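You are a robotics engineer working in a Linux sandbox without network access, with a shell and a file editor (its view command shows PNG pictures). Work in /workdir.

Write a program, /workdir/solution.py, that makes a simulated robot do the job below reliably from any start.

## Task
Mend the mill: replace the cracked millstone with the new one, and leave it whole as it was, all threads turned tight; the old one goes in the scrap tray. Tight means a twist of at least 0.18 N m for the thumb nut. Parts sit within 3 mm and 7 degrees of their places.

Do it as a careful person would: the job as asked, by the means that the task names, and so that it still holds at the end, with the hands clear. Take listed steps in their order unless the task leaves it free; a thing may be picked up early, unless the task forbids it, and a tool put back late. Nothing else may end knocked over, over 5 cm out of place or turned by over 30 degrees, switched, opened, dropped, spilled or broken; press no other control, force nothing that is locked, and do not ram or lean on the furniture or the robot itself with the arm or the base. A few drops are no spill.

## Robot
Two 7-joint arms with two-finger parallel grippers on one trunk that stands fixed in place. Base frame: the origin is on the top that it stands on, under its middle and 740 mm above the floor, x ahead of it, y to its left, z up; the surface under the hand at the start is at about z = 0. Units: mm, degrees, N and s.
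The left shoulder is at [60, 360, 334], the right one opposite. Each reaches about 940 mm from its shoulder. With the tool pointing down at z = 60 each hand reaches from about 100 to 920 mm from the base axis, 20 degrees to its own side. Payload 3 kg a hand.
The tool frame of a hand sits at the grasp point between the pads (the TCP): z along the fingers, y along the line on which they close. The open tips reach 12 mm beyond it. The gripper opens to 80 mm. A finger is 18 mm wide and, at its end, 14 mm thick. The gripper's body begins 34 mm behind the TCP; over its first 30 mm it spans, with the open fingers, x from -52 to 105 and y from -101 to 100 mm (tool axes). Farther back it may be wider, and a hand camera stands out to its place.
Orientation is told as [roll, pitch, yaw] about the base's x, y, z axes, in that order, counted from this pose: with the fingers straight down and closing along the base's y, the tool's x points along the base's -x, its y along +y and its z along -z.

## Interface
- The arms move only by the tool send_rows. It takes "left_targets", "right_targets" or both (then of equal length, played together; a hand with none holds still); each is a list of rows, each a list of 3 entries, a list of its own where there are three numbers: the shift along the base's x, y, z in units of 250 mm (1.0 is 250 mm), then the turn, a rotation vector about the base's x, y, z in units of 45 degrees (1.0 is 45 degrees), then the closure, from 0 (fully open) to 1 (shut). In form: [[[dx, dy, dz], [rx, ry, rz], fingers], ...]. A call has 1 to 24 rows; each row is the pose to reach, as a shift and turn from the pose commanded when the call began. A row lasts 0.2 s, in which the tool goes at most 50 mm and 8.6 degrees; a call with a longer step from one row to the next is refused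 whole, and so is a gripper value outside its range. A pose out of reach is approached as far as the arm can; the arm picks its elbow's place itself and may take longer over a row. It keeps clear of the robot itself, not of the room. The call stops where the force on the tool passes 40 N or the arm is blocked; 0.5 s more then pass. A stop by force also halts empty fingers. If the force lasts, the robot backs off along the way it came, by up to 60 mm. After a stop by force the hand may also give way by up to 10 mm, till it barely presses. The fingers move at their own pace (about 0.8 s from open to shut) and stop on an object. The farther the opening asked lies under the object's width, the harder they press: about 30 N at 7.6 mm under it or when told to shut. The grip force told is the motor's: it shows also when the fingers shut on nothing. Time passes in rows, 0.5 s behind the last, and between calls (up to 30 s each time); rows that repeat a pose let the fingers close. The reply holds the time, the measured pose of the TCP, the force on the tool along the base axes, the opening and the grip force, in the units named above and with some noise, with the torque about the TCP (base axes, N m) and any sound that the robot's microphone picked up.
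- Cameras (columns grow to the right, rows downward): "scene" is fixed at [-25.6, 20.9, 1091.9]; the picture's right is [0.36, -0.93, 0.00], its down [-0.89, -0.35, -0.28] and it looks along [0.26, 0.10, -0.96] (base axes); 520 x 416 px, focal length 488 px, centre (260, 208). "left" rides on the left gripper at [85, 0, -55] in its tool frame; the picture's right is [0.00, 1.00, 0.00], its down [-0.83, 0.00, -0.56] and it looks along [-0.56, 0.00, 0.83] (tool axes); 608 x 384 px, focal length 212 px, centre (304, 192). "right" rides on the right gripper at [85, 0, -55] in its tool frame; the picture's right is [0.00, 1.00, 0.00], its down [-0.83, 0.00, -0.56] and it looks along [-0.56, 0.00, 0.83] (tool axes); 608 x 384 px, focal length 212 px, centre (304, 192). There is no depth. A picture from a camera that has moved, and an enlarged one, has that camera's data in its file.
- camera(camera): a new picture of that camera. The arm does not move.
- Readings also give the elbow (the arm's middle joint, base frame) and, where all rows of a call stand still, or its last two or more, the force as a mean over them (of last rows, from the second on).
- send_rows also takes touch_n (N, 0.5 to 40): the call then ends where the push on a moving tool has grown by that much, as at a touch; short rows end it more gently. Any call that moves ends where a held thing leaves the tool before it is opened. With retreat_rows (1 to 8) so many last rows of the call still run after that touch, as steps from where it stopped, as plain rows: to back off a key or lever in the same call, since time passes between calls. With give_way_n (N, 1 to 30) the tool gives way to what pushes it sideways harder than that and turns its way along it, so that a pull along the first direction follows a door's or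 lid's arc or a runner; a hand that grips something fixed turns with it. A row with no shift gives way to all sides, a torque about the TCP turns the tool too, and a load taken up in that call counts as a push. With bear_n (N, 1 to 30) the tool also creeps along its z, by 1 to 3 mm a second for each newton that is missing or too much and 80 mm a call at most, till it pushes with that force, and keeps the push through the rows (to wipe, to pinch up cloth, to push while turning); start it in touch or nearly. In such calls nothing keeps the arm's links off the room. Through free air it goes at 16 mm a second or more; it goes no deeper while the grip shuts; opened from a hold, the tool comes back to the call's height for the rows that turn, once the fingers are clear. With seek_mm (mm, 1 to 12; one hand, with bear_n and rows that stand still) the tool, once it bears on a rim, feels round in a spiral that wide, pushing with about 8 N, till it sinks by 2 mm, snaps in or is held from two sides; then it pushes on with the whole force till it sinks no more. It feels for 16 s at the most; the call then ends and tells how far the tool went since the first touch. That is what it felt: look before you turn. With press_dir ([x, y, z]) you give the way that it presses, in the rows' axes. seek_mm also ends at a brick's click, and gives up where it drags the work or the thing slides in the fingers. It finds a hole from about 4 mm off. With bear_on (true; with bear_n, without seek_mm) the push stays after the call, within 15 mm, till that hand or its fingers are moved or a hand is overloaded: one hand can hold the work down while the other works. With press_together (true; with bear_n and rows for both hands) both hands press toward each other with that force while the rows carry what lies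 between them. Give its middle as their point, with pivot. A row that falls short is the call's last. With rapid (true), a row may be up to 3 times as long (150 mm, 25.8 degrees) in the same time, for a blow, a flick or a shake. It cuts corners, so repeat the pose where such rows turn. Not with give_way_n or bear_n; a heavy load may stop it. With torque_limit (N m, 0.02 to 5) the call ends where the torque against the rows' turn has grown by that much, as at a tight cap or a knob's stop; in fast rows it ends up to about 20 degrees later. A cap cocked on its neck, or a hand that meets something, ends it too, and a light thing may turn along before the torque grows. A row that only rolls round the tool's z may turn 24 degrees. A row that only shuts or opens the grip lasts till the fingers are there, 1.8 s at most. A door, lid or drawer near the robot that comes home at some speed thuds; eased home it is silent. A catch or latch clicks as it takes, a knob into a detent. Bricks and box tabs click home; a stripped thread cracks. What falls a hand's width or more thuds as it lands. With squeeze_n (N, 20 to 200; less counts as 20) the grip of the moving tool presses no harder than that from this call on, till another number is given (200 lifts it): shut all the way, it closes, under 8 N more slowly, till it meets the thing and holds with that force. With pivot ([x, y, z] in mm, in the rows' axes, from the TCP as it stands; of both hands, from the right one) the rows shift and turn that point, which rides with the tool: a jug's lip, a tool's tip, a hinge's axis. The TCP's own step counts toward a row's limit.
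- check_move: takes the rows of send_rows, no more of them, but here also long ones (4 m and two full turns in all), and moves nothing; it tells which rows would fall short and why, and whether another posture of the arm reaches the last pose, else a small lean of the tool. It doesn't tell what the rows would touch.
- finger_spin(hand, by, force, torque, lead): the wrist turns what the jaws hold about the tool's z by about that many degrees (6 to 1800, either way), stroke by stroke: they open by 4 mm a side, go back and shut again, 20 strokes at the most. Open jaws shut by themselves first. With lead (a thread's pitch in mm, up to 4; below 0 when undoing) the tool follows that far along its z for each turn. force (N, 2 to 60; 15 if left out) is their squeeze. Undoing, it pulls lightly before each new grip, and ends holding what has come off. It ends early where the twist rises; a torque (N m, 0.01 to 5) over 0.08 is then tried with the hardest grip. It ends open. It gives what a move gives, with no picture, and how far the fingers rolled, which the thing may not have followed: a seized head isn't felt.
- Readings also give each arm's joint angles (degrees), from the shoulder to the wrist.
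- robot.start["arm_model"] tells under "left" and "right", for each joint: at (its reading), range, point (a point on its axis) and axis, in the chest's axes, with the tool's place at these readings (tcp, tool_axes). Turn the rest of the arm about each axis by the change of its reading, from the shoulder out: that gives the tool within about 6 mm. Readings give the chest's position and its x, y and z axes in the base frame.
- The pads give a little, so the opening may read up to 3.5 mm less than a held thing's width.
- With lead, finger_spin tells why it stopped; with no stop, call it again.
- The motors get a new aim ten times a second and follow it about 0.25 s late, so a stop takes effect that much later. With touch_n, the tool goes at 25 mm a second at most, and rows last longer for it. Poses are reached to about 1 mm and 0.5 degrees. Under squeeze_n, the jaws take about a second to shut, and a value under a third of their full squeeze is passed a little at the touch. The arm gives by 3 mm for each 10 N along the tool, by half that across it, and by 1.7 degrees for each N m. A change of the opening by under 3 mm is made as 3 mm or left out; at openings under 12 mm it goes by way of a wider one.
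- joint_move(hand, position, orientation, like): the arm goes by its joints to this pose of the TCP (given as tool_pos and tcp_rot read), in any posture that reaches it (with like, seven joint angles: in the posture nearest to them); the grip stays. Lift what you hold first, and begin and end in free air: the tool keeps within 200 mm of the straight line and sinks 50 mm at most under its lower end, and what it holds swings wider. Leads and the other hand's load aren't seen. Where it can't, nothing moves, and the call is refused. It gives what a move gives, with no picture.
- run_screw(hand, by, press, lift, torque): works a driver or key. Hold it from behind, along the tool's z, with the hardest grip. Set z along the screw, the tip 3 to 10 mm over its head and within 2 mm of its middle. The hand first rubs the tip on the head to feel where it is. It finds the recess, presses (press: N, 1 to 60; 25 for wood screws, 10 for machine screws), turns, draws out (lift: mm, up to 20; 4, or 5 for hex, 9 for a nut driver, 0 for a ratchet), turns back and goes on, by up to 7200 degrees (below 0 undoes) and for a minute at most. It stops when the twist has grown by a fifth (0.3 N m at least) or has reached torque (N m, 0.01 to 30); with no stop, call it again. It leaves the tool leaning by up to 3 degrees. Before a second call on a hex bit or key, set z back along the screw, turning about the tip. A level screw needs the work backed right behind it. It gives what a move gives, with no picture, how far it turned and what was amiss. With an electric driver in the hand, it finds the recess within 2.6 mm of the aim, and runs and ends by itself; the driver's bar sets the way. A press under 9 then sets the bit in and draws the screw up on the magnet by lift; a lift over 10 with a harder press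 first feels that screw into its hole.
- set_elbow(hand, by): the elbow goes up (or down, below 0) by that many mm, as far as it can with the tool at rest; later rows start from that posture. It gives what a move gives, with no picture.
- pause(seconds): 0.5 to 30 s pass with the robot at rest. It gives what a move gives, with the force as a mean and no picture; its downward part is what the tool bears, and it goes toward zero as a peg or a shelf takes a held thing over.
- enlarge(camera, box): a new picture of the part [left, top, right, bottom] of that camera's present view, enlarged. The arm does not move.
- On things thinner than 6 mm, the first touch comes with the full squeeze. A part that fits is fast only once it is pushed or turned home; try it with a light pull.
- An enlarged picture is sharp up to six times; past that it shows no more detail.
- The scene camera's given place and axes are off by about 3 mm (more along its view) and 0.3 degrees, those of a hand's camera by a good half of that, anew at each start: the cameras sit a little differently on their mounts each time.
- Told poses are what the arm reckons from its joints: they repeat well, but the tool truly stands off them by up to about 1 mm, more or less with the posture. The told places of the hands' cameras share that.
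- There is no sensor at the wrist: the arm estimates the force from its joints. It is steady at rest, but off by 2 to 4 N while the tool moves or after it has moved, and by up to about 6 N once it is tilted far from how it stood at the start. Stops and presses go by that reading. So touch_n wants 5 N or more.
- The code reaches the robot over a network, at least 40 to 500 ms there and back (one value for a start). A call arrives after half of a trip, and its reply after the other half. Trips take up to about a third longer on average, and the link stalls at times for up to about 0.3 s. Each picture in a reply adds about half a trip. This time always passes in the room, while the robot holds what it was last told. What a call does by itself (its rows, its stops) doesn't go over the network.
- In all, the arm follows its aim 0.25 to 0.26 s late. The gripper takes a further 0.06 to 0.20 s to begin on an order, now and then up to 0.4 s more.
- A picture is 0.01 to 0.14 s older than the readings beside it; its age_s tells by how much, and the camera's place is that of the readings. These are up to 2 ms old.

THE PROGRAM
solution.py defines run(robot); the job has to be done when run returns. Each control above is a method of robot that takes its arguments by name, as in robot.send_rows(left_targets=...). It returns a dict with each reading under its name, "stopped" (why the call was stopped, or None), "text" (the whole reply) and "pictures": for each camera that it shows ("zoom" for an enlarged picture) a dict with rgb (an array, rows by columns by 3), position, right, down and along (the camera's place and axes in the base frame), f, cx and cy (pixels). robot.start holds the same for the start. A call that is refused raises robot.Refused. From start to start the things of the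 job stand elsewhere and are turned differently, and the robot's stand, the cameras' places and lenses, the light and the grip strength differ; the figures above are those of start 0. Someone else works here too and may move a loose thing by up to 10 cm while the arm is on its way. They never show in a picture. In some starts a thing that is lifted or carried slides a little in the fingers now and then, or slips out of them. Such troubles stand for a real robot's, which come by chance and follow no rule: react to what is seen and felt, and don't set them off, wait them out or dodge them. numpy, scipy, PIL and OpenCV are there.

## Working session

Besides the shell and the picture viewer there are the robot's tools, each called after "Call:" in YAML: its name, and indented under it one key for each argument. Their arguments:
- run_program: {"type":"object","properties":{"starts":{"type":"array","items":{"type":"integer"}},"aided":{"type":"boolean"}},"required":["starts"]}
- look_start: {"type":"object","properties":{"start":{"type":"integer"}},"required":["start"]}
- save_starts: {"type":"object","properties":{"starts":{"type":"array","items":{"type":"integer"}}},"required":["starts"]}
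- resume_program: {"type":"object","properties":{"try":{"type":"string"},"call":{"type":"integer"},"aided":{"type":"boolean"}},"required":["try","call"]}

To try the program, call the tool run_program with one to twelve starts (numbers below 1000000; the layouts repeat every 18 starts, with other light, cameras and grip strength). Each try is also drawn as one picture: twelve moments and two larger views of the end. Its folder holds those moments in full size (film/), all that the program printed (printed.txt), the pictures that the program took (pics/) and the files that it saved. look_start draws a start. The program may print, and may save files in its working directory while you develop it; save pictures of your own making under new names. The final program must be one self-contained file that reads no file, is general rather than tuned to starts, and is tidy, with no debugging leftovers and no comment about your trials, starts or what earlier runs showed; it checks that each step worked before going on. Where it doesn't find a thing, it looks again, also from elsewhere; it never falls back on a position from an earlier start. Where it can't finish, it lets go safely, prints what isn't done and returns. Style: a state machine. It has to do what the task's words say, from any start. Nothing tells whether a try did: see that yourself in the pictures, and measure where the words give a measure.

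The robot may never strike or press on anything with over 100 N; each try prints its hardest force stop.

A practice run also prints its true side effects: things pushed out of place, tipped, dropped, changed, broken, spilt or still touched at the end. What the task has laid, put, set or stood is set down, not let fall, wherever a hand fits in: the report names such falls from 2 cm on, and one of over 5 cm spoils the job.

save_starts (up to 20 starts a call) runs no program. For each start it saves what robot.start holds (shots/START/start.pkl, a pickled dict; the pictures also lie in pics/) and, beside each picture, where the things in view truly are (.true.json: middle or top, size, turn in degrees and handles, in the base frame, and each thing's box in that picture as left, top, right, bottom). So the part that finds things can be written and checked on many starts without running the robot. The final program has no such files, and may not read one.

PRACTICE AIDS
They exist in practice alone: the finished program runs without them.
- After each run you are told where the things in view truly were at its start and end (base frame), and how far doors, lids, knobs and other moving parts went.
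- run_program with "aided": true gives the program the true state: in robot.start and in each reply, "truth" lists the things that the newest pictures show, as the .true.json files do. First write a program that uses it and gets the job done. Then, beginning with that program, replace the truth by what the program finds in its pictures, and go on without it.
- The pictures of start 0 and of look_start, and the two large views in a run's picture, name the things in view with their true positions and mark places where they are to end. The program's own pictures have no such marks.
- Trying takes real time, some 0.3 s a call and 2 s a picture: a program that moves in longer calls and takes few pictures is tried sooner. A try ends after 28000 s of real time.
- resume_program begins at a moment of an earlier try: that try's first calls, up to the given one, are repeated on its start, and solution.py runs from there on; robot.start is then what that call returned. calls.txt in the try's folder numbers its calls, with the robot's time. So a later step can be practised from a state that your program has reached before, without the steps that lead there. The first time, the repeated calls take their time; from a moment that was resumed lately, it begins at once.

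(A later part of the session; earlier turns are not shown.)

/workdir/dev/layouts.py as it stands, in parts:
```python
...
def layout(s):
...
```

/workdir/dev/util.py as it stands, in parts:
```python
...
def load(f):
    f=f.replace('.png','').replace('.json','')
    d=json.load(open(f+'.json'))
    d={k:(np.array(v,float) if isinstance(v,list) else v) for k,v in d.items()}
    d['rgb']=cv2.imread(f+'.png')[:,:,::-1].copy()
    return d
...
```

```bash
cd /workdir && cat src/40_job.py
```

```text
class Job:
    """The state machine: each state does one step, checks it and names the next state."""

    VIEWS = [(370, 60, 430, 0, 34), (340, 60, 430, 0, -5)]

    def __init__(self, robot):
        self.robot = robot
        self.right, self.left = Arm(robot, 'right'), Arm(robot, 'left')
        self.arm = self.right
        self.room = Room([self.right, self.left])
        self.eye = Eye(robot, self.room)
        self.part = None
        self.scrapped = self.tight = False
        self.spins = {}
        self.troubles = 0

    def run(self):
        state = self.survey
        for _ in range(120):
            if not state:
                break
            try:
                print(f'{state.__name__} {self.part}', self.arm.pose.round(1))
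                state = state()
            except Trouble as trouble:
                print('Trouble:', trouble, self.arm.pose.round(1), self.arm.stopped)
                self.troubles += 1
                state = self.recover if self.troubles < 4 else None

    def travel(self, options, skip=()):
        """Go to the first pose of the best option that the arm can follow to its end."""
        arm = self.arm
        for option in self.room.rank(arm, options, skip)[:12]:
            for way in itertools.islice(self.room.routes(arm, option.poses[0]), 0, 5, 4):
                if arm.can_follow(way + list(option.poses[1:])):
                    arm.go(*way)
                    return option
            print('   cannot', option.poses.round().tolist())
        raise Trouble('there is no clear way to the next step')

    def swing_left(self, *azimuths):
        """Turn the left arm about its base."""
        arm = self.left
        for azimuth in azimuths:
            pose = shifted(np.array([*arm.shoulder[:2], 540, azimuth, 0]), 340)
            arm.read(self.robot.joint_move(hand='left', position=pose[:3].tolist(), orientation=[0, 0, azimuth],
                                           like=[-azimuth, -30, 0, 125, 0, 95, 0]))
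        print('left', arm.joints)

    def use(self, arm):
        """Put the working arm out of the way where the other one has to take over."""
        if arm is self.arm:
            return
        idle = self.arm
        spots = [shifted(np.array([*idle.shoulder[:2], 500, azimuth, 0]), 340) for azimuth in range(10, 50, 10)]
        self.travel([Option(spot[3], [spot], idle.spheres(80), None) for spot in spots])
        self.swing_left(*((75, 20) if arm is self.left else (75, 130)))
        self.arm = arm

    def survey(self):
        eye, room = self.eye, self.room
        self.left.go(np.array([330., 520, 520, 0, 0]))
        eye.look(self.left, 'left')
        self.swing_left(75, 130)
        for view in self.VIEWS:
            self.right.go(np.array(view, float))
            eye.look(self.right, 'survey')
        for name in (MILL, TRAY, LEAFLET, NEW):
            room.poses[name] = eye.pose(name)
        room.poses[MILL][:2] = eye.pose(NUT)[:2]
        for name in room.mounted:
            room.poses[name] = room.seat(name)
        return self.study_mill

    def study_mill(self):
        arm, room = self.arm, self.room
        mill = room.poses[MILL]
        for turn, tilt in ((-80, 0), (30, 35), (100, 0)):
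            options = [Option(abs(off), [np.array([*mill[:2], 215, arm.azimuth(mill) + turn + off, tilt])], arm.spheres(80), None)
                       for off in range(-60, 61, 15)]
            self.travel(options)
            self.eye.find(arm, MILL, mill + (0, 0, 90, 0, 0))
        return self.decide

    def decide(self):
        room = self.room
        if OLD in room.mounted:
            self.part = room.mounted[-1]
            return self.unscrew if self.part == NUT else self.take_off
        if not self.scrapped:
            self.part = OLD
            return self.pick_up
        for self.part in (NEW, RUNNER, CRANK, NUT):
            if self.part not in room.mounted:
                return self.pick_up
        return self.finish if self.tight else self.screw_on

    def after_taking(self):
        if self.arm is not self.bearer() or not self.fitting:
            return self.set_aside
        if self.part == OLD:
            return self.scrap
        return self.set_aside if OLD in self.room.mounted else self.fit

    def bearer(self):
        """The arm that takes the part to its place."""
        if self.part == OLD and not self.room.rank(self.right, self.tray_options(plain_grip(OLD, 0, STONE_TILT)), least=4):
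            return self.left
        return self.right

    # Taking hold

    def grips(self, name, fitting):
        """The grips on a part at this pose, with their costs."""
        spins = {CRANK: np.add.outer([180] if fitting else [0, 180], [0, -15, 15, -30, 30]).ravel(),
                 RUNNER: range(0, 360, 90)}.get(name, range(0, 360, 10))
        tilts = [STONE_TILT] if name == NEW and fitting or name == OLD and OLD in self.room.mounted else [0]
        if name == OLD not in self.room.mounted or not fitting:
            tilts = [0, 15, 30]
        return [(tilt / 5 + (abs(wrap(spin, 180)) if name == CRANK else 0), plain_grip(name, spin, tilt))
                for spin in spins for tilt in tilts]

    def over_mill(self, pose, grip):
        return np.array([*pose[:2], max(200, SPINDLE_TOP + 18 + grip.up), *pose[3:]])

    def close_on(self, name, grip):
        arm = self.arm
        arm.jaws(0)
        if not -3.5 < arm.width - PARTS[name].width < 2:
            width = arm.width
            arm.jaws(PARTS[name].opening)
            raise Trouble(f'the jaws shut to {width:.0f} mm and not on the {name}')
        arm.held, arm.grip = name, grip
        self.room.poses.pop(name)
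        if name in self.room.mounted:
            self.room.mounted.remove(name)

    def take_off(self):
        self.use(self.right)
        self.fitting = True
        arm, room, name = self.arm, self.room, self.part
        pose, opening = room.poses[name], PARTS[name].opening
        options = []
        for cost, grip in self.grips(name, True):
            work = grip.hand_pose(pose)
            options.append(Option(cost, [self.over_mill(work, grip), work], arm.spheres(opening), grip))
        arm.opening = opening
        option = self.travel(options, room.mounted + ['spindle'])
        hover, work = option.poses
        found = self.eye.find(arm, name, pose)
        print('   seen', found)
        arm.go(shifted(work, up=25))
        if arm.feel(work, force=10):
            raise Trouble(f'the fingers met something on the way to the {name}')
        self.close_on(name, option.grip)
        self.eye.in_hand(arm, 'seated')
        self.spins[name] = option.grip.spin
        arm.go(hover, step=12)
        arm.grip = self.eye.in_hand(arm, 'lifted')
        return self.after_taking

    def pick_options(self, name, fitting):
        room, opening = self.room, PARTS[name].opening
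        options = []
        for (cost, grip), out in itertools.product(self.grips(name, fitting), (0, 60)):
            work = grip.hand_pose(room.poses[name])
            poses = [shifted(work, out, up=65), shifted(work, out, up=6), work]
            hand = self.arm.spheres(opening)
            load = self.arm.spheres(opening, name, grip)[len(hand):]
            free = room.clearance(between(work, poses[::-1], 8, 8), load, [name])
            if free.min() >= min(6, free[0]) and free[-5:].min() >= 6:
                options.append(Option(cost + out / 6 + 40 * (grip.spin != self.spins.get(name, grip.spin)), poses, hand, grip))
        return options

    def pick_up(self):
        room, name = self.room, self.part
        bearer = self.bearer()
        other = self.left if bearer is self.right else self.right
        for arm, self.fitting in ((bearer, True), (bearer, False), (other, False)):
            options = self.pick_options(name, self.fitting)
            if room.rank(arm, options, [name], least=7):
                break
        else:
            return self.slide
        self.use(arm)
        arm.opening = PARTS[name].opening
        option = self.travel(options, [name])
        pose = room.poses[name]
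        found = self.eye.find(arm, name, pose)
        if found is None:
            return self.search
        room.poses[name] = found
        moved = found - pose
        moved[3] = wrap(moved[3], PARTS[name].period) if name in (RUNNER, CRANK) else 0
        if np.linalg.norm(moved[:3]) > 6 or abs(moved[3]) > 6:
            print('   MOVED', moved)
            return self.pick_up
        hover, low, work = option.poses + moved
        grip = option.grip
        if name in (NEW, OLD):
            grip = grip._replace(spin=found[3] - work[3])
        arm.go(shifted(low, up=20))
        if arm.feel(low, work, force=10):
            raise Trouble(f'the fingers met something on the way to the {name}')
        again = self.eye.find(arm, name, found)
        if np.abs(again - found).max() > 2:
            print('   MOVED LATE', again - found)
        self.close_on(name, grip)
        arm.go(shifted(work, up=6), low, hover, step=15)
        arm.grip = self.eye.in_hand(arm, 'lifted')
        return self.after_taking

    def slide(self):
        """Draw a stone that no grip can reach into the open, with the shut fingertips on its top."""
        room, name = self.room, self.part
        pose, arm = room.poses[name], self.right
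        ends = np.array([shifted(np.append(pose[:3], [angle, 0]), length) for angle in range(0, 360, 10) for length in (50, 90, 130)])
        ends[:, 3] = pose[3]
        rim = np.array([(29 * np.cos(a), 29 * np.sin(a), 8, 0) for a in np.radians(range(0, 360, 20))])
        least = min(5, room.clearance(pose, rim, [name]) - 0.5)
        costs = self.spot_costs(name, ends)
        ends = [(costs[k], ends[k]) for k in np.argsort(costs)
                if room.clearance(between(pose, [ends[k]], 10, 1), rim, [name]).min() >= least][:8]
        outward = bearing(pose - room.poses[MILL])
        options = []
        for (cost, end), off, yaw in itertools.product(ends, (0, 16), range(0, 360, 20)):
            press = shifted(np.array([*pose[:2], pose[2] + 29, outward, 0]), off, turn=yaw)
            options.append(Option(cost + off, [shifted(press, up=65), press, press + end - pose], arm.spheres(0), None))
        self.use(arm if room.rank(arm, options, [name]) else self.left)
        arm = self.arm
        arm.opening = 80
        hover, press, end = self.travel(options, [name]).poses
        found = self.eye.find(arm, name, pose)
        if found is None:
            return self.search
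        room.poses[name] = found
        if np.linalg.norm(found[:2] - pose[:2]) < 5:
            arm.jaws(0)
            arm.go(shifted(press, up=14))
            if not arm.feel(shifted(press, up=-8)) or arm.pose[2] > press[2] + 4:
                raise Trouble(f'the fingertips did not come to rest on the {name}')
            print('   pressing', (arm.pose - press).round(1))
            arm.move(arm.aim + end - press, step=10, bear_n=10)
            print('   slid', (arm.pose - end).round(1), arm.stopped)
            arm.go(shifted(arm.aim, up=65))
            arm.jaws(80)
            room.poses[name] = self.eye.find(arm, name, found + end - press)
            print('   lies', (room.poses[name] - (found + end - press)).round(1))
        return self.pick_up

    # Setting down

    def spot_costs(self, name, spots):
        """How ill each place on the table suits the part."""
        room = self.room
        free = np.min([room.distance(place([(x, y, 20)], spots)[:, 0], [name]) - radius
                       for x, y, radius, _, _ in PARTS[name].solids], 0)

        def away(pose):
            return np.linalg.norm(spots[:, :2] - pose[:2], axis=1)

        costs = 0.2 * away(room.poses[MILL]) + 1.2 * np.maximum(0, 70 - free) + 1e3 * (free < 20)
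        costs += (0.4 if name in (OLD, NEW) else 0.15) * np.abs(away(self.bearer().shoulder) - 480)
        if name == NEW:
            hands = np.repeat(spots[:, None], 9, 1) + (0, 0, MILLSTONE.grasp, 0, STONE_TILT)
            hands[..., 3] = self.right.azimuth(spots)[:, None] + np.arange(-100, 141, 30)
            costs += 10 * np.maximum(0, 25 - room.clearance(hands, self.arm.spheres(80), [name]).max(1))
        elif NEW not in room.mounted:
            costs += np.maximum(0, 220 - away(room.poses[NEW]))
        return costs + 1e3 * (away(room.poses[TRAY]) < 90)

    def lower(self, work):
        """Lower the load until it stands."""
        arm = self.arm
        arm.go(shifted(work, up=14), step=25)
        if not arm.feel(shifted(work, up=-10)):
            raise Trouble(f'the {self.part} found nothing to stand on')

    def set_aside(self):
        arm, room, name = self.arm, self.room, self.part
        mill, grip = room.poses[MILL], arm.grip
        spheres = arm.spheres(PARTS[name].opening, name, grip)
        spots = np.array([(*shifted(np.array([*mill[:3], angle, 0]), radius)[:2], 0, yaw, 0)
                          for radius in range(140, 330, 30) for angle in range(0, 360, 12)
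                          for yaw in arm.azimuth(mill) + grip.spin + np.arange(-60, 151, 30)])
        costs = self.spot_costs(name, spots)
        options = [Option(costs[k], [shifted(grip.hand_pose(spots[k]), up=65), grip.hand_pose(spots[k])], spheres, grip)
                   for k in np.argsort(costs)[:600] if costs[k] < 1e3]
        option = self.travel(options)
        hover, work = option.poses
        arm.grip = grip = self.eye.in_hand(arm, 'carried')
        self.lower(work)
        print('   stood at', (arm.pose - work).round(1))
        arm.release()
        room.poses[name] = shifted(np.array([*work[:2], 0, work[3], 0]), -grip.ahead, turn=grip.spin)
        arm.go(hover)
        found = self.eye.find(arm, name, room.poses[name])
        print('   stands', (found - room.poses[name]).round(1))
        room.poses[name] = found
        return self.decide

    def tray_options(self, grip):
        tray, options = self.room.poses[TRAY], []
        for yaw, lean in itertools.product(range(0, 360, 15), (15, 25) if grip.tilt > 35 else (0,)):
            height = TRAY_FLOOR + grip.up + 29 * np.sin(np.radians(lean))
            work = np.array([*tray[:2], height, tray[3] + yaw, grip.tilt - lean])
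            options.append(Option(lean, [shifted(work, 70, up=110), shifted(work, up=60), work], self.arm.spheres(72), grip))
        return options

    def scrap(self):
        arm, room = self.arm, self.room
        tray = room.poses[TRAY]
        option = self.travel(self.tray_options(arm.grip))
        room.poses[TRAY] = found = self.eye.find(arm, TRAY, tray)
        if np.linalg.norm(found[:2] - tray[:2]) > 6:
            print('   MOVED', found - tray)
            return self.after_taking
        _, hover, work = option.poses + np.append(found[:2] - tray[:2], [0, 0, 0])
        arm.go(hover)
        self.lower(work)
        print('   stood at', (arm.pose - work).round(1))
        arm.release()
        arm.go(shifted(work, up=80))
        room.poses[OLD] = self.eye.find(arm, OLD, np.append(found[:2], [TRAY_FLOOR, 0, 0]))
        print('   stands', room.poses[OLD], self.eye.pose(TRAY))
        self.scrapped = True
        return self.decide

    def fit(self):
        arm, room, name = self.arm, self.room, self.part
        part, grip = PARTS[name], arm.grip
        options = []
        for turn in range(0, 360, part.period or 15):
            work = grip.hand_pose(room.seat(name, room.poses[MILL][3] + turn))
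            cost = 60 * (name == RUNNER and turn != 0)
            options.append(Option(cost, [self.over_mill(work, grip), work], arm.spheres(part.width + 14), grip))
        option = self.travel(options, room.mounted + ['spindle'])
        arm.grip = self.eye.in_hand(arm, 'carried')
        self.eye.find(arm, MILL, room.poses[MILL] + (0, 0, 60, 0, 0))
        seat = room.seat(name, option.poses[1][3] + grip.spin)
        work = arm.grip.hand_pose(seat)
        entry = SPINDLE_TOP - part.seat
        arm.go(shifted(work, up=entry + 8), step=20)
        rest = THREAD if name == NUT else 0
        for _ in range(3):
            touched = arm.feel(shifted(work, up=rest - 6))
            high = arm.pose[2] - work[2] - rest
            print('   touch', touched, round(high, 1), (arm.pose - work).round(1))
            if high < 2:
                break
            arm.send([arm.aim] * 2, bear_n=8, seek_mm=4)
            print('   seek', (arm.pose - work).round(1), arm.stopped[:100])
        else:
            raise Trouble(f'the {name} does not go home')
        self.eye.in_hand(arm, 'seated')
        room.poses[name] = seat
        room.mounted.append(name)
        if name == NUT:
            return self.screw_on
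        arm.release()
        arm.go(self.over_mill(work, grip), step=20)
        print('   sits', self.eye.find(arm, name, seat), seat)
        return self.decide

    # The thread

    def stroke_range(self, height):
        """The widest range of yaws that the hand can sweep on the nut."""
        arm, room = self.arm, self.room
        mill = room.poses[MILL]
        yaws = arm.azimuth(mill) + 45 + np.arange(-140, 141, 10.)
        poses = np.array([(*mill[:2], height, yaw, 0) for yaw in yaws])
        clear = room.clearance(poses, arm.spheres(44), room.mounted + ['spindle']) > 6
        spans = [(a, b) for a in range(0, len(yaws), 2) for b in range(a + 6, len(yaws), 2) if clear[a:b + 1].all()]
        spans.sort(key=lambda span: span[0] - span[1])
        here = np.array([*mill[:2], height, arm.aim[3], 0])
        reach = {}
        for span in spans:
            for end in span:
                if end not in reach:
                    reach[end] = arm.can_follow([here, poses[end]])
            if reach[span[0]] and reach[span[1]]:
                return yaws[span[0]], yaws[span[1]]
        raise Trouble('the hand has no room to turn the nut')

    def stroke(self, start, end, height, **options):
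        """Go back to one yaw with the jaws open, shut them, and turn the nut to the other."""
        arm, mill = self.arm, self.room.poses[MILL]
        back = np.array([*mill[:2], height, start, 0])
        if not arm.near(back):
            arm.held = None
            arm.jaws(41)
            arm.go(np.array([*back[:3], arm.aim[3], 0]), back, turn=23)
        if arm.opening:
            arm.jaws(0)
        if abs(arm.width - PARTS[NUT].width) > 3.5:
            raise Trouble('the jaws did not shut on the nut')
        arm.move(shifted(back, up=PITCH * (end - start) / 360, turn=end - start), turn=23, **options)
        print('   stroke', arm.pose.round(1), arm.width, arm.stopped[:60])

    def unscrew(self):
        self.use(self.right)
        self.fitting = True
        arm, room = self.arm, self.room
        grip, seat = plain_grip(NUT, 0), room.poses[NUT]
        arm.opening = PARTS[NUT].opening
        options = []
        for yaw in range(0, 360, 15):
            work = grip.hand_pose(room.seat(NUT, yaw))
            options.append(Option(0, [self.over_mill(work, grip), work], arm.spheres(50), grip))
        hover, work = self.travel(options, room.mounted + ['spindle']).poses
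        print('   seen', self.eye.find(arm, NUT, seat))
        low, high = self.stroke_range(work[2])
        print('   range', low, high)
        arm.go(shifted(work, up=25))
        if arm.feel(work, force=10):
            raise Trouble('the fingers met something on the way to the nut')
        while arm.aim[2] < work[2] + THREAD - 0.9:
            self.stroke(low, high, arm.aim[2])
        arm.jaws(41)
        print('   seen', self.eye.find(arm, NUT, seat))
        arm.go(np.array([*work[:2], arm.aim[2], low, 0]), turn=23)
        for _ in range(6):
            arm.read(self.robot.finger_spin(hand=arm.hand, by=-360, force=30, lead=-PITCH))
            print('   spin', arm.pose.round(1), arm.width, arm.stopped[:80])
            if 'come off' in arm.stopped:
                break
        else:
            raise Trouble('the nut does not come off')
        self.close_on(NUT, grip)
        arm.go(np.array([*arm.aim[:2], hover[2], arm.aim[3], 0]), step=12)
        arm.grip = self.eye.in_hand(arm, 'lifted')
        return self.after_taking

    def screw_on(self):
        arm, room = self.arm, self.room
        low, high = self.stroke_range(arm.aim[2])
        print('   range', low, high)
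        if arm.held:
            arm.move(np.array([*arm.aim[:3], low, 0]), turn=20, bear_n=5)
            print('   started', arm.pose.round(1), arm.stopped[:80])
        height = min(arm.pose[2], PARTS[NUT].seat + PARTS[NUT].grasp + THREAD)
        for _ in range(int(12 * 360 / (high - low))):
            self.stroke(high, low, height, torque_limit=0.15)
            height = max(arm.aim[2], PARTS[NUT].seat + PARTS[NUT].grasp - 1)
            if arm.stopped:
                break
        arm.read(self.robot.finger_spin(hand=arm.hand, by=40, torque=TWIST, lead=PITCH, force=30))
        print('   spin', arm.pose.round(1), arm.width, arm.stopped[:80])
        arm.opening = arm.width
        self.tight = 'torque' in arm.stopped
        arm.jaws(60)
        arm.go(np.array([*arm.aim[:2], 215, arm.aim[3], 0]))
        print('   sits', self.eye.find(arm, NUT, room.poses[NUT]), self.eye.pose(CRANK))
        return self.finish

    def search(self):
        arm = self.arm
        self.travel([Option(0, [np.array(self.VIEWS[0], float)], arm.spheres(80), None)])
        self.eye.look(arm, 'search')
        print('   search', self.eye.now.get(NAMES[self.part]))
        self.room.poses[self.part] = pose = self.eye.pose(self.part)
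        if np.linalg.norm(pose[:2] - self.room.poses[MILL][:2]) < 5:
            self.room.mounted.append(self.part)
        return self.decide

    def recover(self):
        arm = self.arm
        if arm.held and arm.width > PARTS[arm.held].width - 4.5:
            arm.go(np.array([*arm.aim[:2], 230, *arm.aim[3:]]))
            return self.after_taking
        self.eye.look(arm, 'trouble')
        print('   ', self.eye.now.get(NAMES[self.part]))
        arm.held = arm.grip = None
        arm.jaws(PARTS[self.part].opening)
        arm.go(np.array([*arm.aim[:2], max(arm.aim[2], 230), *arm.aim[3:]]))
        return self.search

    def finish(self):
        self.arm.go(shifted(self.arm.aim, up=120))
        self.eye.look(self.arm, 'end')


def run(robot):
    Job(robot).run()
```

```bash
cd /workdir && cat dev/mock.py dev/layouts.py dev/util.py dev/mont.py && python -c "
import json
print(json.dumps(json.load(open('shots/0/pics/000_right.true.json')) if __import__('os').path.exists('shots/0/pics/000_right.true.json') else __import__('os').listdir('shots/0/pics'))[:3000])"; cat runs/014_start1/calls.txt | head -60
```

```text
import sys,pickle,copy,time,numpy as np,importlib.util,os
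from scipy.spatial.transform import Rotation as Rot
sys.path.insert(0,'/workdir/dev')
from layouts import layout
def loadsol(f='/workdir/solution.py'):
    spec=importlib.util.spec_from_file_location('sol',f); m=importlib.util.module_from_spec(spec); spec.loader.exec_module(m); return m
S=loadsol()
class Refused(Exception): pass
class Mock:
    Refused=Refused
    def __init__(s,n,shift=None):
        s.start=pickle.load(open(f'/workdir/shots/{n}/start.pkl','rb')); T=layout(n); s.t=0; s.calls=0
        nut=T['thumb nut']; x,y,_=nut['centre']; yaw=T['mill crank']['yaw']
        s.P={k:np.array([x,y,p.seat,yaw,0.]) for k,p in S.PARTS.items()}
        s.P[S.MILL]=np.array([x,y,0,yaw,0.])
        for k,nm in ((S.NEW,'new millstone'),(S.TRAY,'scrap tray'),(S.LEAFLET,'leaflet')):
            t=T.get(nm,dict(top=[300,-200,0],yaw=-90)); c=t.get('centre',t.get('top')); s.P[k]=np.array([c[0],c[1],0,t['yaw'],0.])
        if shift is not None: s.P[S.NEW][:2]+=shift
        s.p={h:np.array(s.start[h+'_tool_pos']) for h in('left','right')}; s.R={h:np.eye(3) for h in s.p}; s.yaw={h:0. for h in s.p}; s.w={h:80. for h in s.p}
        s.held=None; s.start['truth']=s.truth(); s.turned=0
    def truth(s):
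        o=[]
        H={S.NUT:22,S.CRANK:44,S.RUNNER:53,S.OLD:16,S.NEW:16}
        names={S.NUT:'thumb nut',S.CRANK:'mill crank',S.RUNNER:'runner stone',S.OLD:'cracked millstone',S.NEW:'new millstone',S.MILL:'poppy seed mill',S.TRAY:'scrap tray',S.LEAFLET:'leaflet'}
        for k,p in s.P.items():
            c=S.shifted(p,39) if k==S.CRANK else S.shifted(p,0,-12) if k==S.MILL else p
            h=H.get(k,10); o.append(dict(name=names[k],centre=[c[0],c[1],p[2]+h/2],size=[0,0,h],yaw=p[3],tilt=0,foot_top_z=[p[2],p[2]+h]))
        return o
    def rep(s,stopped=None):
        s.calls+=1
        r=dict(stopped=stopped,time=s.t,text='',truth=s.truth(),pictures={})
        for h,sd in(('left',-1),('right',1)):
            az=np.degrees(np.arctan2(s.p[h][1]+360*sd,s.p[h][0]-60))
            r[h+'_tool_pos']=list(s.p[h]); r[h+'_tcp_rot']=list(Rot.from_matrix(s.R[h]).as_euler('xyz',degrees=True)); r[h+'_width']=s.w[h]; r[h+'_joint angles']=[0]*6+[sd*(az-s.yaw[h])]
        return r
    def camera(s,**k): return s.rep()
    enlarge=camera
    def check_move(s,**k):
        assert len(list(k.values())[0])<=24
        return {}
    def joint_move(s,hand,position,orientation,like=None):
        s.p[hand]=np.array(position); s.R[hand]=Rot.from_euler('xyz',orientation,degrees=True).as_matrix(); s.yaw[hand]=orientation[2]; return s.rep()
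    def finger_spin(s,hand,by,**k):
        s.t+=10
        if by<0: return s.rep('it has come off its thread')
        s.held=None; s.w[hand]=38; s.P[S.NUT][2]=134; return s.rep('rose to the torque')
    def send_rows(s,**k):
        h='left' if 'left_targets' in k else 'right'; rows=k[h+'_targets']; assert 1<=len(rows)<=24
        p0,R0=s.p[h].copy(),s.R[h].copy(); s.t+=0.6
        for d,r,g in rows:
            p=p0+250*np.array(d); R=Rot.from_rotvec(45*np.array(r),degrees=True).as_matrix()@R0
            ang=np.degrees(Rot.from_matrix(R@s.R[h].T).magnitude()); dp=p-s.p[h]
            assert np.linalg.norm(dp)<=50 and ang<=24 and 0<=g<=1,(dp,ang,g)
            assert ang<=8.6 or abs(R[2,2])>.999
            dy=S.wrap(S.bearing(R[:,1])-90-s.yaw[h]); s.yaw[h]+=dy; s.p[h],s.R[h]=p,R; s.t+=.2; w=80*(1-g)
            if s.held and s.hh==h:
                n=s.held; P=s.P[n]; P[:3]=p+R@s.off; P[3]+=dy
                on=np.linalg.norm(P[:2]-s.P[S.MILL][:2])<5
                floor=S.PARTS[n].seat+(7.4*(n==S.NUT and 'touch_n' in k)) if on else 11*(n==S.OLD)
                if 'torque_limit' in k and P[2]<134: return s.rep('torque')
                if P[2]<floor-.5 and 'touch_n' in k: s.p[h][2]+=floor-P[2]; P[2]=floor; return s.rep('touch')
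                if w>S.PARTS[n].width: s.held=None; P[2]=P[2] if n==S.NUT and on else floor
                else: w=S.PARTS[n].width
            elif w<5 and s.w[h]<5 and np.linalg.norm(s.P[S.NEW][:3]+(0,0,29)-p+dp)<19:
                if p[2]<28.5 and 'touch_n' in k: s.p[h][2]=29; return s.rep('touch')
                if 'bear_n' in k: s.P[S.NEW][:2]+=dp[:2]
            elif w<5:
                n=min(S.PARTS,key=lambda n:np.linalg.norm(s.P[n][:3]+(0,0,S.PARTS[n].grasp)-p))
                if np.linalg.norm(s.P[n][:3]+(0,0,S.PARTS[n].grasp)-p)<10: s.held=n; s.hh=h; s.off=(s.P[n][:3]-p)@R; w=S.PARTS[n].width
            s.w[h]=w
        return s.rep()
if __name__=='__main__':
    os.chdir('/tmp')
    for n in map(int,sys.argv[1:]):
        t=time.time(); m=Mock(n); print('=====',n); S.run(m); print('DONE',n,round(m.t),m.calls,round(time.time()-t,1))
import json,pickle,glob,numpy as np
def layout(s):
    T={}
    for f in sorted(glob.glob(f'/workdir/shots/{s}/pics/*.true.json')):
        for t in json.load(open(f))['things']:
            if 'centre' in t or t['name'] not in T: T[t['name']]=t
    for f in glob.glob(f'/workdir/runs/012_start{s}/log.pkl'):
        tr=pickle.load(open(f,'rb'))[1]
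        for t in (tr.values() if isinstance(tr,dict) else tr):
            if 'centre' in t or t['name'] not in T: T[t['name']]=t
    return T
if __name__=='__main__':
    for s in range(18):
        T=layout(s); print(s,len(T),[(k,T[k].get('centre',T[k].get('top')),T[k]['yaw']) for k in ('scrap tray',) if k in T])
import json,cv2,numpy as np,glob,sys
sys.path.insert(0,'/workdir/dev')
from mont import mont
def load(f):
    f=f.replace('.png','').replace('.json','')
    d=json.load(open(f+'.json'))
    d={k:(np.array(v,float) if isinstance(v,list) else v) for k,v in d.items()}
    d['rgb']=cv2.imread(f+'.png')[:,:,::-1].copy()
    return d
def proj(pic,P):
    d=np.asarray(P,float)-pic['position']; z=d@pic['along']
    return np.stack([pic['cx']+pic['f']*(d@pic['right'])/z, pic['cy']+pic['f']*(d@pic['down'])/z],-1)
def rect(pic,O,U,V,ur,vr,s=4,grid=10,off=-0.5,gain=1.0):
    u=np.arange(ur[0],ur[1],1/s); v=np.arange(vr[1],vr[0],-1/s)
    P=np.array(O,float)+u[None,:,None]*np.array(U,float)+v[:,None,None]*np.array(V,float)
    q=(proj(pic,P)+off).astype(np.float32)
    im=cv2.remap(pic['rgb'][:,:,::-1],q[...,0],q[...,1],cv2.INTER_CUBIC)
    if gain!=1: im=(255*(im/255.)**(1/gain)).astype(np.uint8)
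    o=im.copy()
    if grid:
        for a in range(int(np.ceil(ur[0]/grid))*grid,ur[1],grid):
            x=int(round((a-ur[0])*s)); cv2.line(o,(x,0),(x,o.shape[0]),(255,255,0),1)
        for a in range(int(np.ceil(vr[0]/grid))*grid,vr[1],grid):
            y=int(round((vr[1]-a)*s)); cv2.line(o,(0,y),(o.shape[1],y),(255,255,0),1)
        o=cv2.addWeighted(o,.3,im,.7,0)
        st=grid if grid*s>=35 else 2*grid
        for a in range(int(np.ceil(ur[0]/st))*st,ur[1],st): cv2.putText(o,str(a),(int((a-ur[0])*s)-8,10),0,.35,(0,0,255),1)
        for a in range(int(np.ceil(vr[0]/st))*st,vr[1],st): cv2.putText(o,str(a),(0,int((vr[1]-a)*s)+4),0,.35,(0,0,255),1)
    return o
import sys,cv2,numpy as np
def mont(files,cols=2,out='m.png',w=None):
    ims=[cv2.imread(f) if isinstance(f,str) else f for f in files]
    if w: ims=[cv2.resize(i,(w,int(i.shape[0]*w/i.shape[1])),interpolation=cv2.INTER_AREA if i.shape[1]>w else cv2.INTER_CUBIC) for i in ims]
    H=max(i.shape[0] for i in ims); W=max(i.shape[1] for i in ims)
    rows=(len(ims)+cols-1)//cols
    o=np.zeros((rows*H,cols*W,3),np.uint8)
    for k,i in enumerate(ims):
        o[k//cols*H:k//cols*H+i.shape[0],k%cols*W:k%cols*W+i.shape[1]]=i
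    cv2.imwrite(out,o)
if __name__=='__main__':
    mont(sys.argv[2:],int(sys.argv[1]))
{"time_s": 0.0, "things": [{"name": "new millstone", "centre": [283.0, 387.0, 8.0], "size": [58.0, 58.0, 16.0], "yaw": 24.0, "tilt": 0, "foot_top_z": [0.0, 16.0]}, {"name": "runner stone", "centre": [360.0, 100.0, 107.0], "size": [58.0, 58.0, 53.0], "yaw": -90.0, "tilt": 0, "foot_top_z": [80.0, 133.0]}, {"name": "mill crank", "centre": [360.0, 61.0, 142.0], "size": [108.0, 30.0, 44.0], "yaw": -90.0, "tilt": 0, "foot_top_z": [120.0, 164.0]}, {"name": "thumb nut", "centre": [360.0, 100.0, 145.0], "size": [30.0, 30.0, 22.0], "yaw": -90.0, "tilt": 0, "foot_top_z": [134.0, 156.0]}, {"name": "cracked millstone", "centre": [360.0, 100.0, 72.0], "size": [58.0, 58.0, 16.0], "yaw": -90.0, "tilt": 0, "foot_top_z": [64.0, 80.0]}, {"name": "scrap tray", "top": [243.0, -90.0, 4.0], "size": [134.0, 104.0], "yaw": -70.0}, {"name": "leaflet", "centre": [599.0, 467.0, 133.0], "size": [420.0, 193.0, 265.0], "yaw": -86.0, "tilt": 0, "foot_top_z": [0.0, 265.0], "box": [436, 67, 608, 252]}, {"name": "poppy seed mill", "centre": [348.0, 100.0, 75.0], "size": [142.0, 166.0, 150.0], "yaw": -90.0, "tilt": 0, "foot_top_z": [0.0, 150.0], "box": [372, 0, 435, 10]}]}
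1 1.6 s send_rows
2 1.6 s camera
3 4.3 s joint_move
4 6.5 s joint_move
5 8.1 s send_rows
6 8.2 s camera
7 9.8 s send_rows
8 9.9 s camera
9 10.1 s check_move
10 12.4 s send_rows
11 12.5 s enlarge
12 12.7 s check_move
13 12.7 s check_move
14 12.8 s check_move
15 17.7 s send_rows
16 17.8 s enlarge
17 18.0 s check_move
18 18.0 s check_move
19 18.1 s check_move
20 21.5 s send_rows
21 21.6 s enlarge
22 21.8 s check_move
23 23.3 s send_rows
24 23.4 s enlarge
25 23.5 s check_move
26 23.6 s check_move
27 24.4 s send_rows
28 26.0 s send_rows
29 26.9 s send_rows
30 29.8 s send_rows
31 31.0 s send_rows
32 34.2 s send_rows
33 36.0 s send_rows
34 39.4 s send_rows
35 40.4 s send_rows
36 43.5 s send_rows
37 44.5 s send_rows
38 47.9 s send_rows
39 48.9 s send_rows
40 52.2 s send_rows
41 53.1 s send_rows
42 56.5 s send_rows
43 57.7 s send_rows
44 60.9 s send_rows
45 61.9 s send_rows
46 65.3 s send_rows
47 66.2 s send_rows
48 69.4 s send_rows
49 70.4 s send_rows
50 73.8 s send_rows
51 75.0 s send_rows
52 78.2 s send_rows
53 79.3 s send_rows
54 82.8 s send_rows
55 83.8 s send_rows
56 87.0 s send_rows
57 88.0 s send_rows
58 88.0 s enlarge
59 91.2 s send_rows
60 117.8 s finger_spin
```

```bash
cd /workdir && ls runs/014_start1/pics | grep png | tr '\n' ' ' && python dev/mont.py 3 $(ls runs/014_start1/pics/*.png | grep -v 000_ | head -12) && python - <<'E'
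import pickle
L=pickle.load(open('runs/014_start1/log.pkl','rb'))
for i,l in enumerate(L): print(i,l['tag'],l['pose'].round(0))
E
```

```text
000_left.png 000_right.png 000_scene.png 002_left.png 007_right.png 009_right.png 013_zoom.png 019_zoom.png 024_zoom.png 028_zoom.png 072_zoom.png 080_zoom.png 083_zoom.png 089_zoom.png 093_zoom.png 097_zoom.png 099_zoom.png 103_zoom.png 108_zoom.png 111_zoom.png 116_zoom.png 118_zoom.png 121_zoom.png 127_zoom.png 136_zoom.png 141_zoom.png 143_zoom.png 146_zoom.png 153_zoom.png 156_zoom.png 159_zoom.png 163_zoom.png 166_zoom.png 171_zoom.png 175_zoom.png 178_zoom.png 181_zoom.png 184_zoom.png 185_zoom.png 189_zoom.png 192_zoom.png 195_zoom.png 198_zoom.png 201_zoom.png 205_zoom.png 206_zoom.png 209_zoom.png 212_zoom.png 215_zoom.png 219_zoom.png 222_zoom.png 225_zoom.png 226_zoom.png 229_zoom.png 232_zoom.png 236_zoom.png 239_zoom.png 242_zoom.png 245_zoom.png 246_zoom.png 249_zoom.png 256_right.png 261_right.png 266_right.png 0 left [330. 520. 520.   0.  -0.]
1 survey [370.  60. 430.  -0.  34.]
2 survey [340.  60. 430.   0.  -5.]
3 find mill [260. 151. 216. -12.  -0.]
4 find mill [260. 150. 216.  84.  35.]
5 find mill [260. 150. 215. 154.   0.]
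6 find thumb nut [260. 150. 200. 150.   0.]
7 find thumb nut [260. 150. 162. 253.   0.]
8 lifted thumb nut [260. 150. 201. 293.  -0.]
9 carried thumb nut [373.  24.  90. 189.   0.]
10 find thumb nut [374.  23.  89. 188.  -0.]
11 find crank [260. 150. 200.  90.   0.]
12 seated crank [260. 150. 134.  90.  -0.]
13 lifted crank [260. 149. 200.  90.  -0.]
14 carried crank [455. -66.  80.  98.  -0.]
15 find crank [454. -65.  80.  98.  -0.]
16 find runner stone [260. 150. 222.  90.  -0.]
17 seated runner stone [260. 150. 134.  90.  -0.]
18 lifted runner stone [260. 149. 222.  90.  -0.]
19 carried runner stone [147.  66. 119.  99.   0.]
20 find runner stone [147.  68. 119.  99.  -0.]
21 find cracked millstone [260. 153. 200.  80.  45.]
22 seated cracked millstone [261. 153.  80.  80.  45.]
23 lifted cracked millstone [261. 153. 200.  80.  45.]
24 find scrap tray [320. -84. 138.  30.  30.]
25 find cracked millstone [ 259. -120.  108.   30.   30.]
26 find new millstone [276. 296.  82.  36.  15.]
27 find new millstone [276. 296.  17.  36.  15.]
28 lifted new millstone [276. 295.  82.  36.  15.]
29 carried new millstone [243. 319.  82.  39.  15.]
30 find new millstone [243. 320.  82.  39.  15.]
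31 find new millstone [245. 319.  82.   9.  45.]
32 find new millstone [246. 319.  16.   9.  45.]
33 lifted new millstone [245. 319.  82.   9.  45.]
34 carried new millstone [263. 152. 200.  50.  45.]
35 find mill [263. 152. 200.  50.  45.]
36 seated new millstone [262. 153.  81.  50.  45.]
37 find new millstone [263. 152. 200.  50.  45.]
38 find runner stone [147.  66. 119.  98.   0.]
39 find runner stone [147.  66.  54.  98.   0.]
40 lifted runner stone [147.  66. 119.  98.   0.]
41 carried runner stone [261. 149. 221.  90.  -0.]
42 find mill [261. 149. 221.  90.  -0.]
43 seated runner stone [260. 150. 134.  90.   0.]
44 find runner stone [260. 150. 222.  90.  -0.]
45 find crank [454. -66.  80.  99.   0.]
46 find crank [454. -66.  14.  99.   0.]
47 lifted crank [454. -66.  79.  99.   0.]
48 carried crank [260. 150. 200.  90.  -0.]
49 find mill [260. 150. 200.  90.  -0.]
50 seated crank [260. 150. 134.  90.  -0.]
51 find crank [260. 149. 201.  90.  -0.]
52 find thumb nut [373.  23.  87.  96.   0.]
53 find thumb nut [373.  23.  21.  96.  -0.]
54 lifted thumb nut [372.  23.  86.  96.  -0.]
55 carried thumb nut [259. 149. 200.  95.  -0.]
56 find mill [259. 149. 200.  95.  -0.]
57 seated thumb nut [260. 149. 162.  95.  -0.]
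58 trouble [260. 149. 158. 254.   0.]
59 trouble [260. 150. 230. 254.   0.]
60 trouble [260. 150. 229. 254.   0.]
```

View /workdir/m.png

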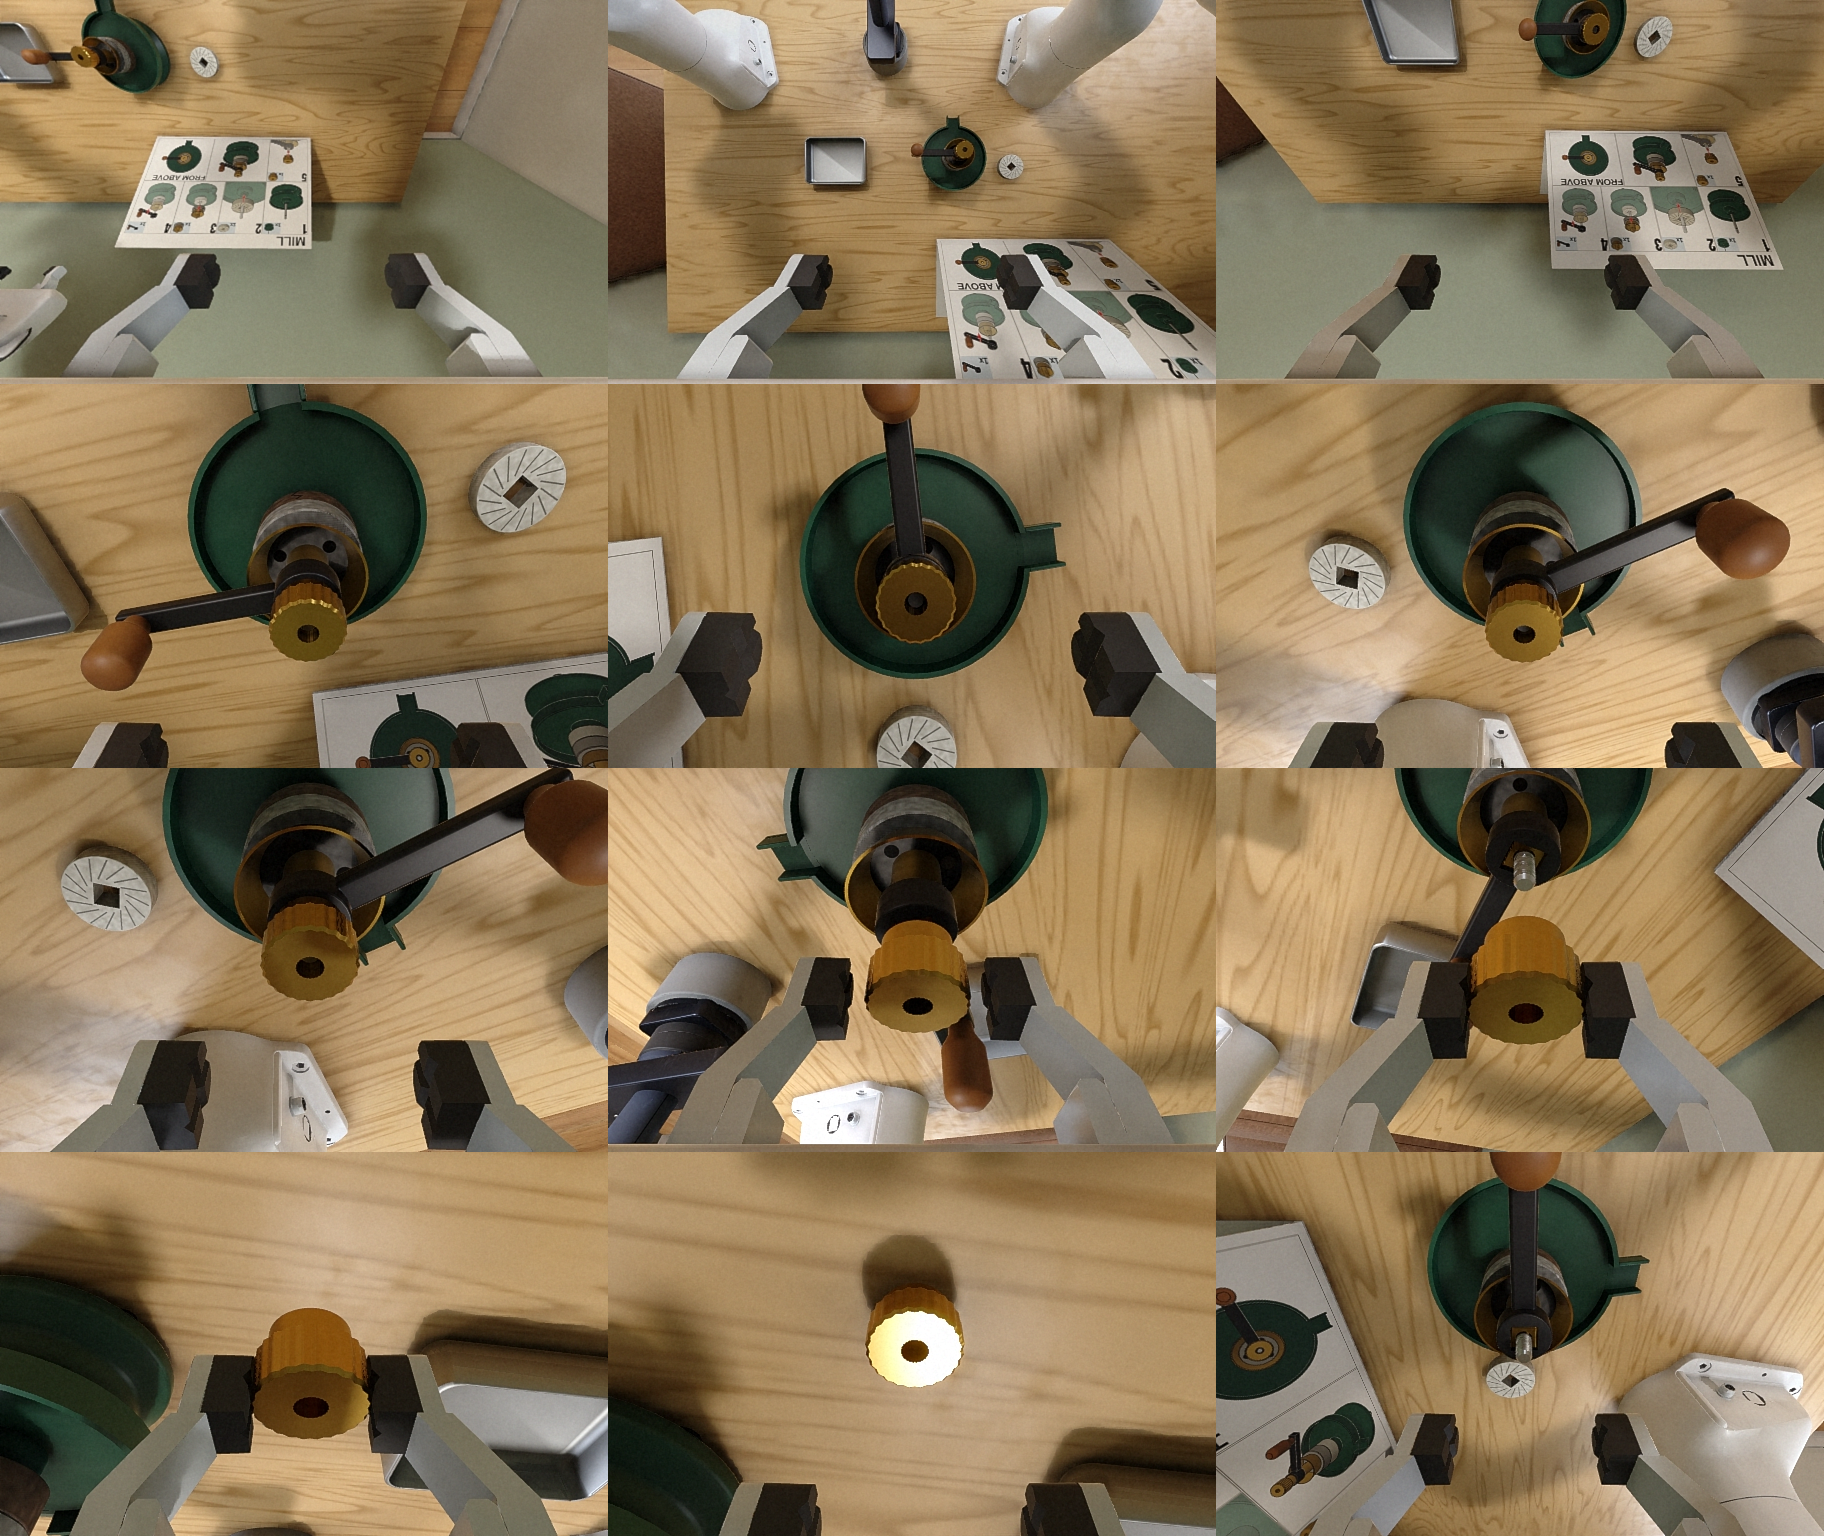

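```bash
cd /workdir && python - <<'E'
import sys; sys.path.insert(0,'dev')
from layouts import layout
import numpy as np
for s in range(18):
    T=layout(s); n=T['thumb nut']['centre']; st=T['new millstone']['centre']; tr=T.get('scrap tray',{}); lf=T.get('leaflet',{})
    print(s,'mill',n[:2],T['mill crank']['yaw'],'stone',st[:2],'dS',round(np.hypot(st[0]-60,st[1]+360)),'dM',round(np.hypot(st[0]-n[0],st[1]-n[1])),'tray',tr.get('top',tr.get('centre')),tr.get('yaw'),'leaf',lf.get('centre'),lf.get('yaw'))
E
cat src/probe.py; cat dev/dbg3.py
```

```text
0 mill [360.0, 100.0] -90.0 stone [283.0, 387.0] dS 780 dM 297 tray [243.0, -90.0, 4.0] -70.0 leaf [599.0, 467.0, 133.0] -86.0
1 mill [260.0, 150.0] -90.0 stone [275.0, 295.0] dS 689 dM 146 tray [259.0, -119.0, 4.0] -90.0 leaf [547.0, 327.0, 133.0] -91.0
2 mill [310.0, 150.0] -90.0 stone [349.0, 362.0] dS 778 dM 216 tray [156.0, -96.0, 4.0] -104.0 leaf [575.0, 378.0, 133.0] -79.0
3 mill [325.0, 99.0] -135.0 stone [436.0, 79.0] dS 578 dM 113 tray [251.0, -70.0, 4.0] -147.0 leaf [672.0, 251.0, 133.0] -122.0
4 mill [360.0, 0.0] -90.0 stone [289.0, 137.0] dS 547 dM 154 tray [437.0, -177.0, 15.0] -108.0 leaf [492.0, 354.0, 133.0] -78.0
5 mill [360.0, 0.0] -90.0 stone [291.0, 219.0] dS 623 dM 230 tray [374.0, -234.0, 15.0] -72.0 leaf [570.0, 282.0, 133.0] -93.0
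6 mill [210.0, 200.0] -90.0 stone [285.0, 279.0] dS 677 dM 109 tray [272.0, -111.0, 4.0] -104.0 leaf [498.0, 404.0, 133.0] -92.0
7 mill [310.0, 50.0] -90.0 stone [381.0, 185.0] dS 633 dM 153 tray [268.0, -128.0, 4.0] -116.0 leaf [574.0, 289.0, 133.0] -93.0
8 mill [260.0, 200.0] -90.0 stone [158.0, 193.0] dS 562 dM 102 tray [353.0, -88.0, 15.0] -77.0 leaf [471.0, 583.0, 133.0] -95.0
9 mill [360.0, 0.0] -90.0 stone [279.0, 247.0] dS 645 dM 260 tray None None leaf [547.0, 363.0, 133.0] -108.0
10 mill [325.0, 99.0] -135.0 stone [453.0, 109.0] dS 612 dM 128 tray [164.0, -135.0, 15.0] -173.0 leaf [726.0, 86.0, 133.0] -139.0
11 mill [219.0, -7.0] -135.0 stone [184.0, 103.0] dS 479 dM 115 tray [118.0, -210.0, 4.0] -108.0 leaf [605.0, 151.0, 133.0] -136.0
12 mill [310.0, 50.0] -90.0 stone [206.0, 210.0] dS 588 dM 191 tray [361.0, -248.0, 15.0] -99.0 leaf [560.0, 278.0, 133.0] -102.0
13 mill [255.0, 28.0] -135.0 stone [279.0, 191.0] dS 593 dM 165 tray [101.0, -99.0, 4.0] -107.0 leaf [596.0, 25.0, 133.0] -149.0
14 mill [260.0, 150.0] -90.0 stone [303.0, 411.0] dS 808 dM 265 tray [258.0, -25.0, 4.0] -109.0 leaf [501.0, 503.0, 133.0] -90.0
15 mill [310.0, 150.0] -90.0 stone [218.0, 188.0] dS 570 dM 100 tray [194.0, -96.0, 4.0] -127.0 leaf [440.0, 484.0, 133.0] -105.0
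16 mill [310.0, 150.0] -90.0 stone [347.0, 50.0] dS 500 dM 107 tray [201.0, -86.0, 4.0] -92.0 leaf [545.0, 448.0, 133.0] -94.0
17 mill [360.0, 100.0] -90.0 stone [259.0, 240.0] dS 632 dM 173 tray None None leaf [509.0, 436.0, 133.0] -82.0
def run(robot):
    job = Job(robot); L, R = job.left, job.right
    L.go(np.array([330., 520, 520, 0, 0]))
    def chk(tag, way, turn=45):
        try:
            rep = robot.check_move(**R.rows(between(R.aim, way, 400, turn)))
            print(tag, [v[:200] for k, v in rep.items() if 'short' in k])
        except robot.Refused as e:
            print(tag, 'REFUSED', str(e)[:200])
    R.go(np.array([330., 0, 330, 0, 0]))
    R.go(np.array([330., 0, 330, 235, 0]), turn=23)
    for turn in (45, 15):
        chk('long', [np.array([330., 0, 430, 235, 0]), np.array([370., 60, 430, 0, 34])], turn)
    chk('long0', [np.array([330., 0, 430, 235, 0]), np.array([370., 60, 430, 0, 0])])
    print(len(list(job.room.routes(R, np.array([370., 60, 430, 0, 34])))))
    R.go(np.array([330., 0, 430, 235, 0]), np.array([370., 60, 430, 0, 34])); print(R.pose)
    R.go(np.array([220., -160, 200, 30, 45]))
    for p in ((118, -210), (125, -190), (135, -180)):
        print(p, [(y, t) for y in (15, 45, 75, 105) for t in (20, 30, 38, 45) if R.can_follow([np.array([*p, 120., y, t]), np.array([*p, 28., y, t])])])
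import sys; sys.path.insert(0,'/workdir/dev')
from mock import *
os.chdir('/tmp')
np.set_printoptions(precision=0,suppress=True,linewidth=200)
for n in map(int,sys.argv[1:]):
    m=Mock(n); j=S.Job(m); room=j.room
    for k in (S.MILL,S.TRAY,S.LEAFLET,S.NEW): room.poses[k]=m.P[k]
    room.mounted=[]; tray=m.P[S.TRAY]
    print('==',n,m.P[S.TRAY],m.P[S.MILL])
    for arm in (j.right,j.left):
     for off in (0,-30,30):
      for tilt in (38,30,20):
        yaws=np.arange(-180,180,15.); P=[]
        for y in yaws:
            w=np.array([*S.shifted(tray,off)[:2],20.5+29*np.sin(np.radians(45-tilt)),y,tilt]); u=arm.unwound(w); P.append(w if u is None else u)
        P=np.array(P); fr=room.clearance(P,arm.spheres(72),[S.NEW]); sp,fa=arm.postures(P); ff=(room.distance(fa[:,:3],[S.NEW])-60).min(1)
        print(arm.hand,off,tilt,' '.join(f'{y:.0f}:{a:.0f}/{b:.0f}/{c:.0f}' for y,a,b,c in zip(yaws,fr,sp,ff) if a>-3 and (b>0 or arm.side>0)))
```

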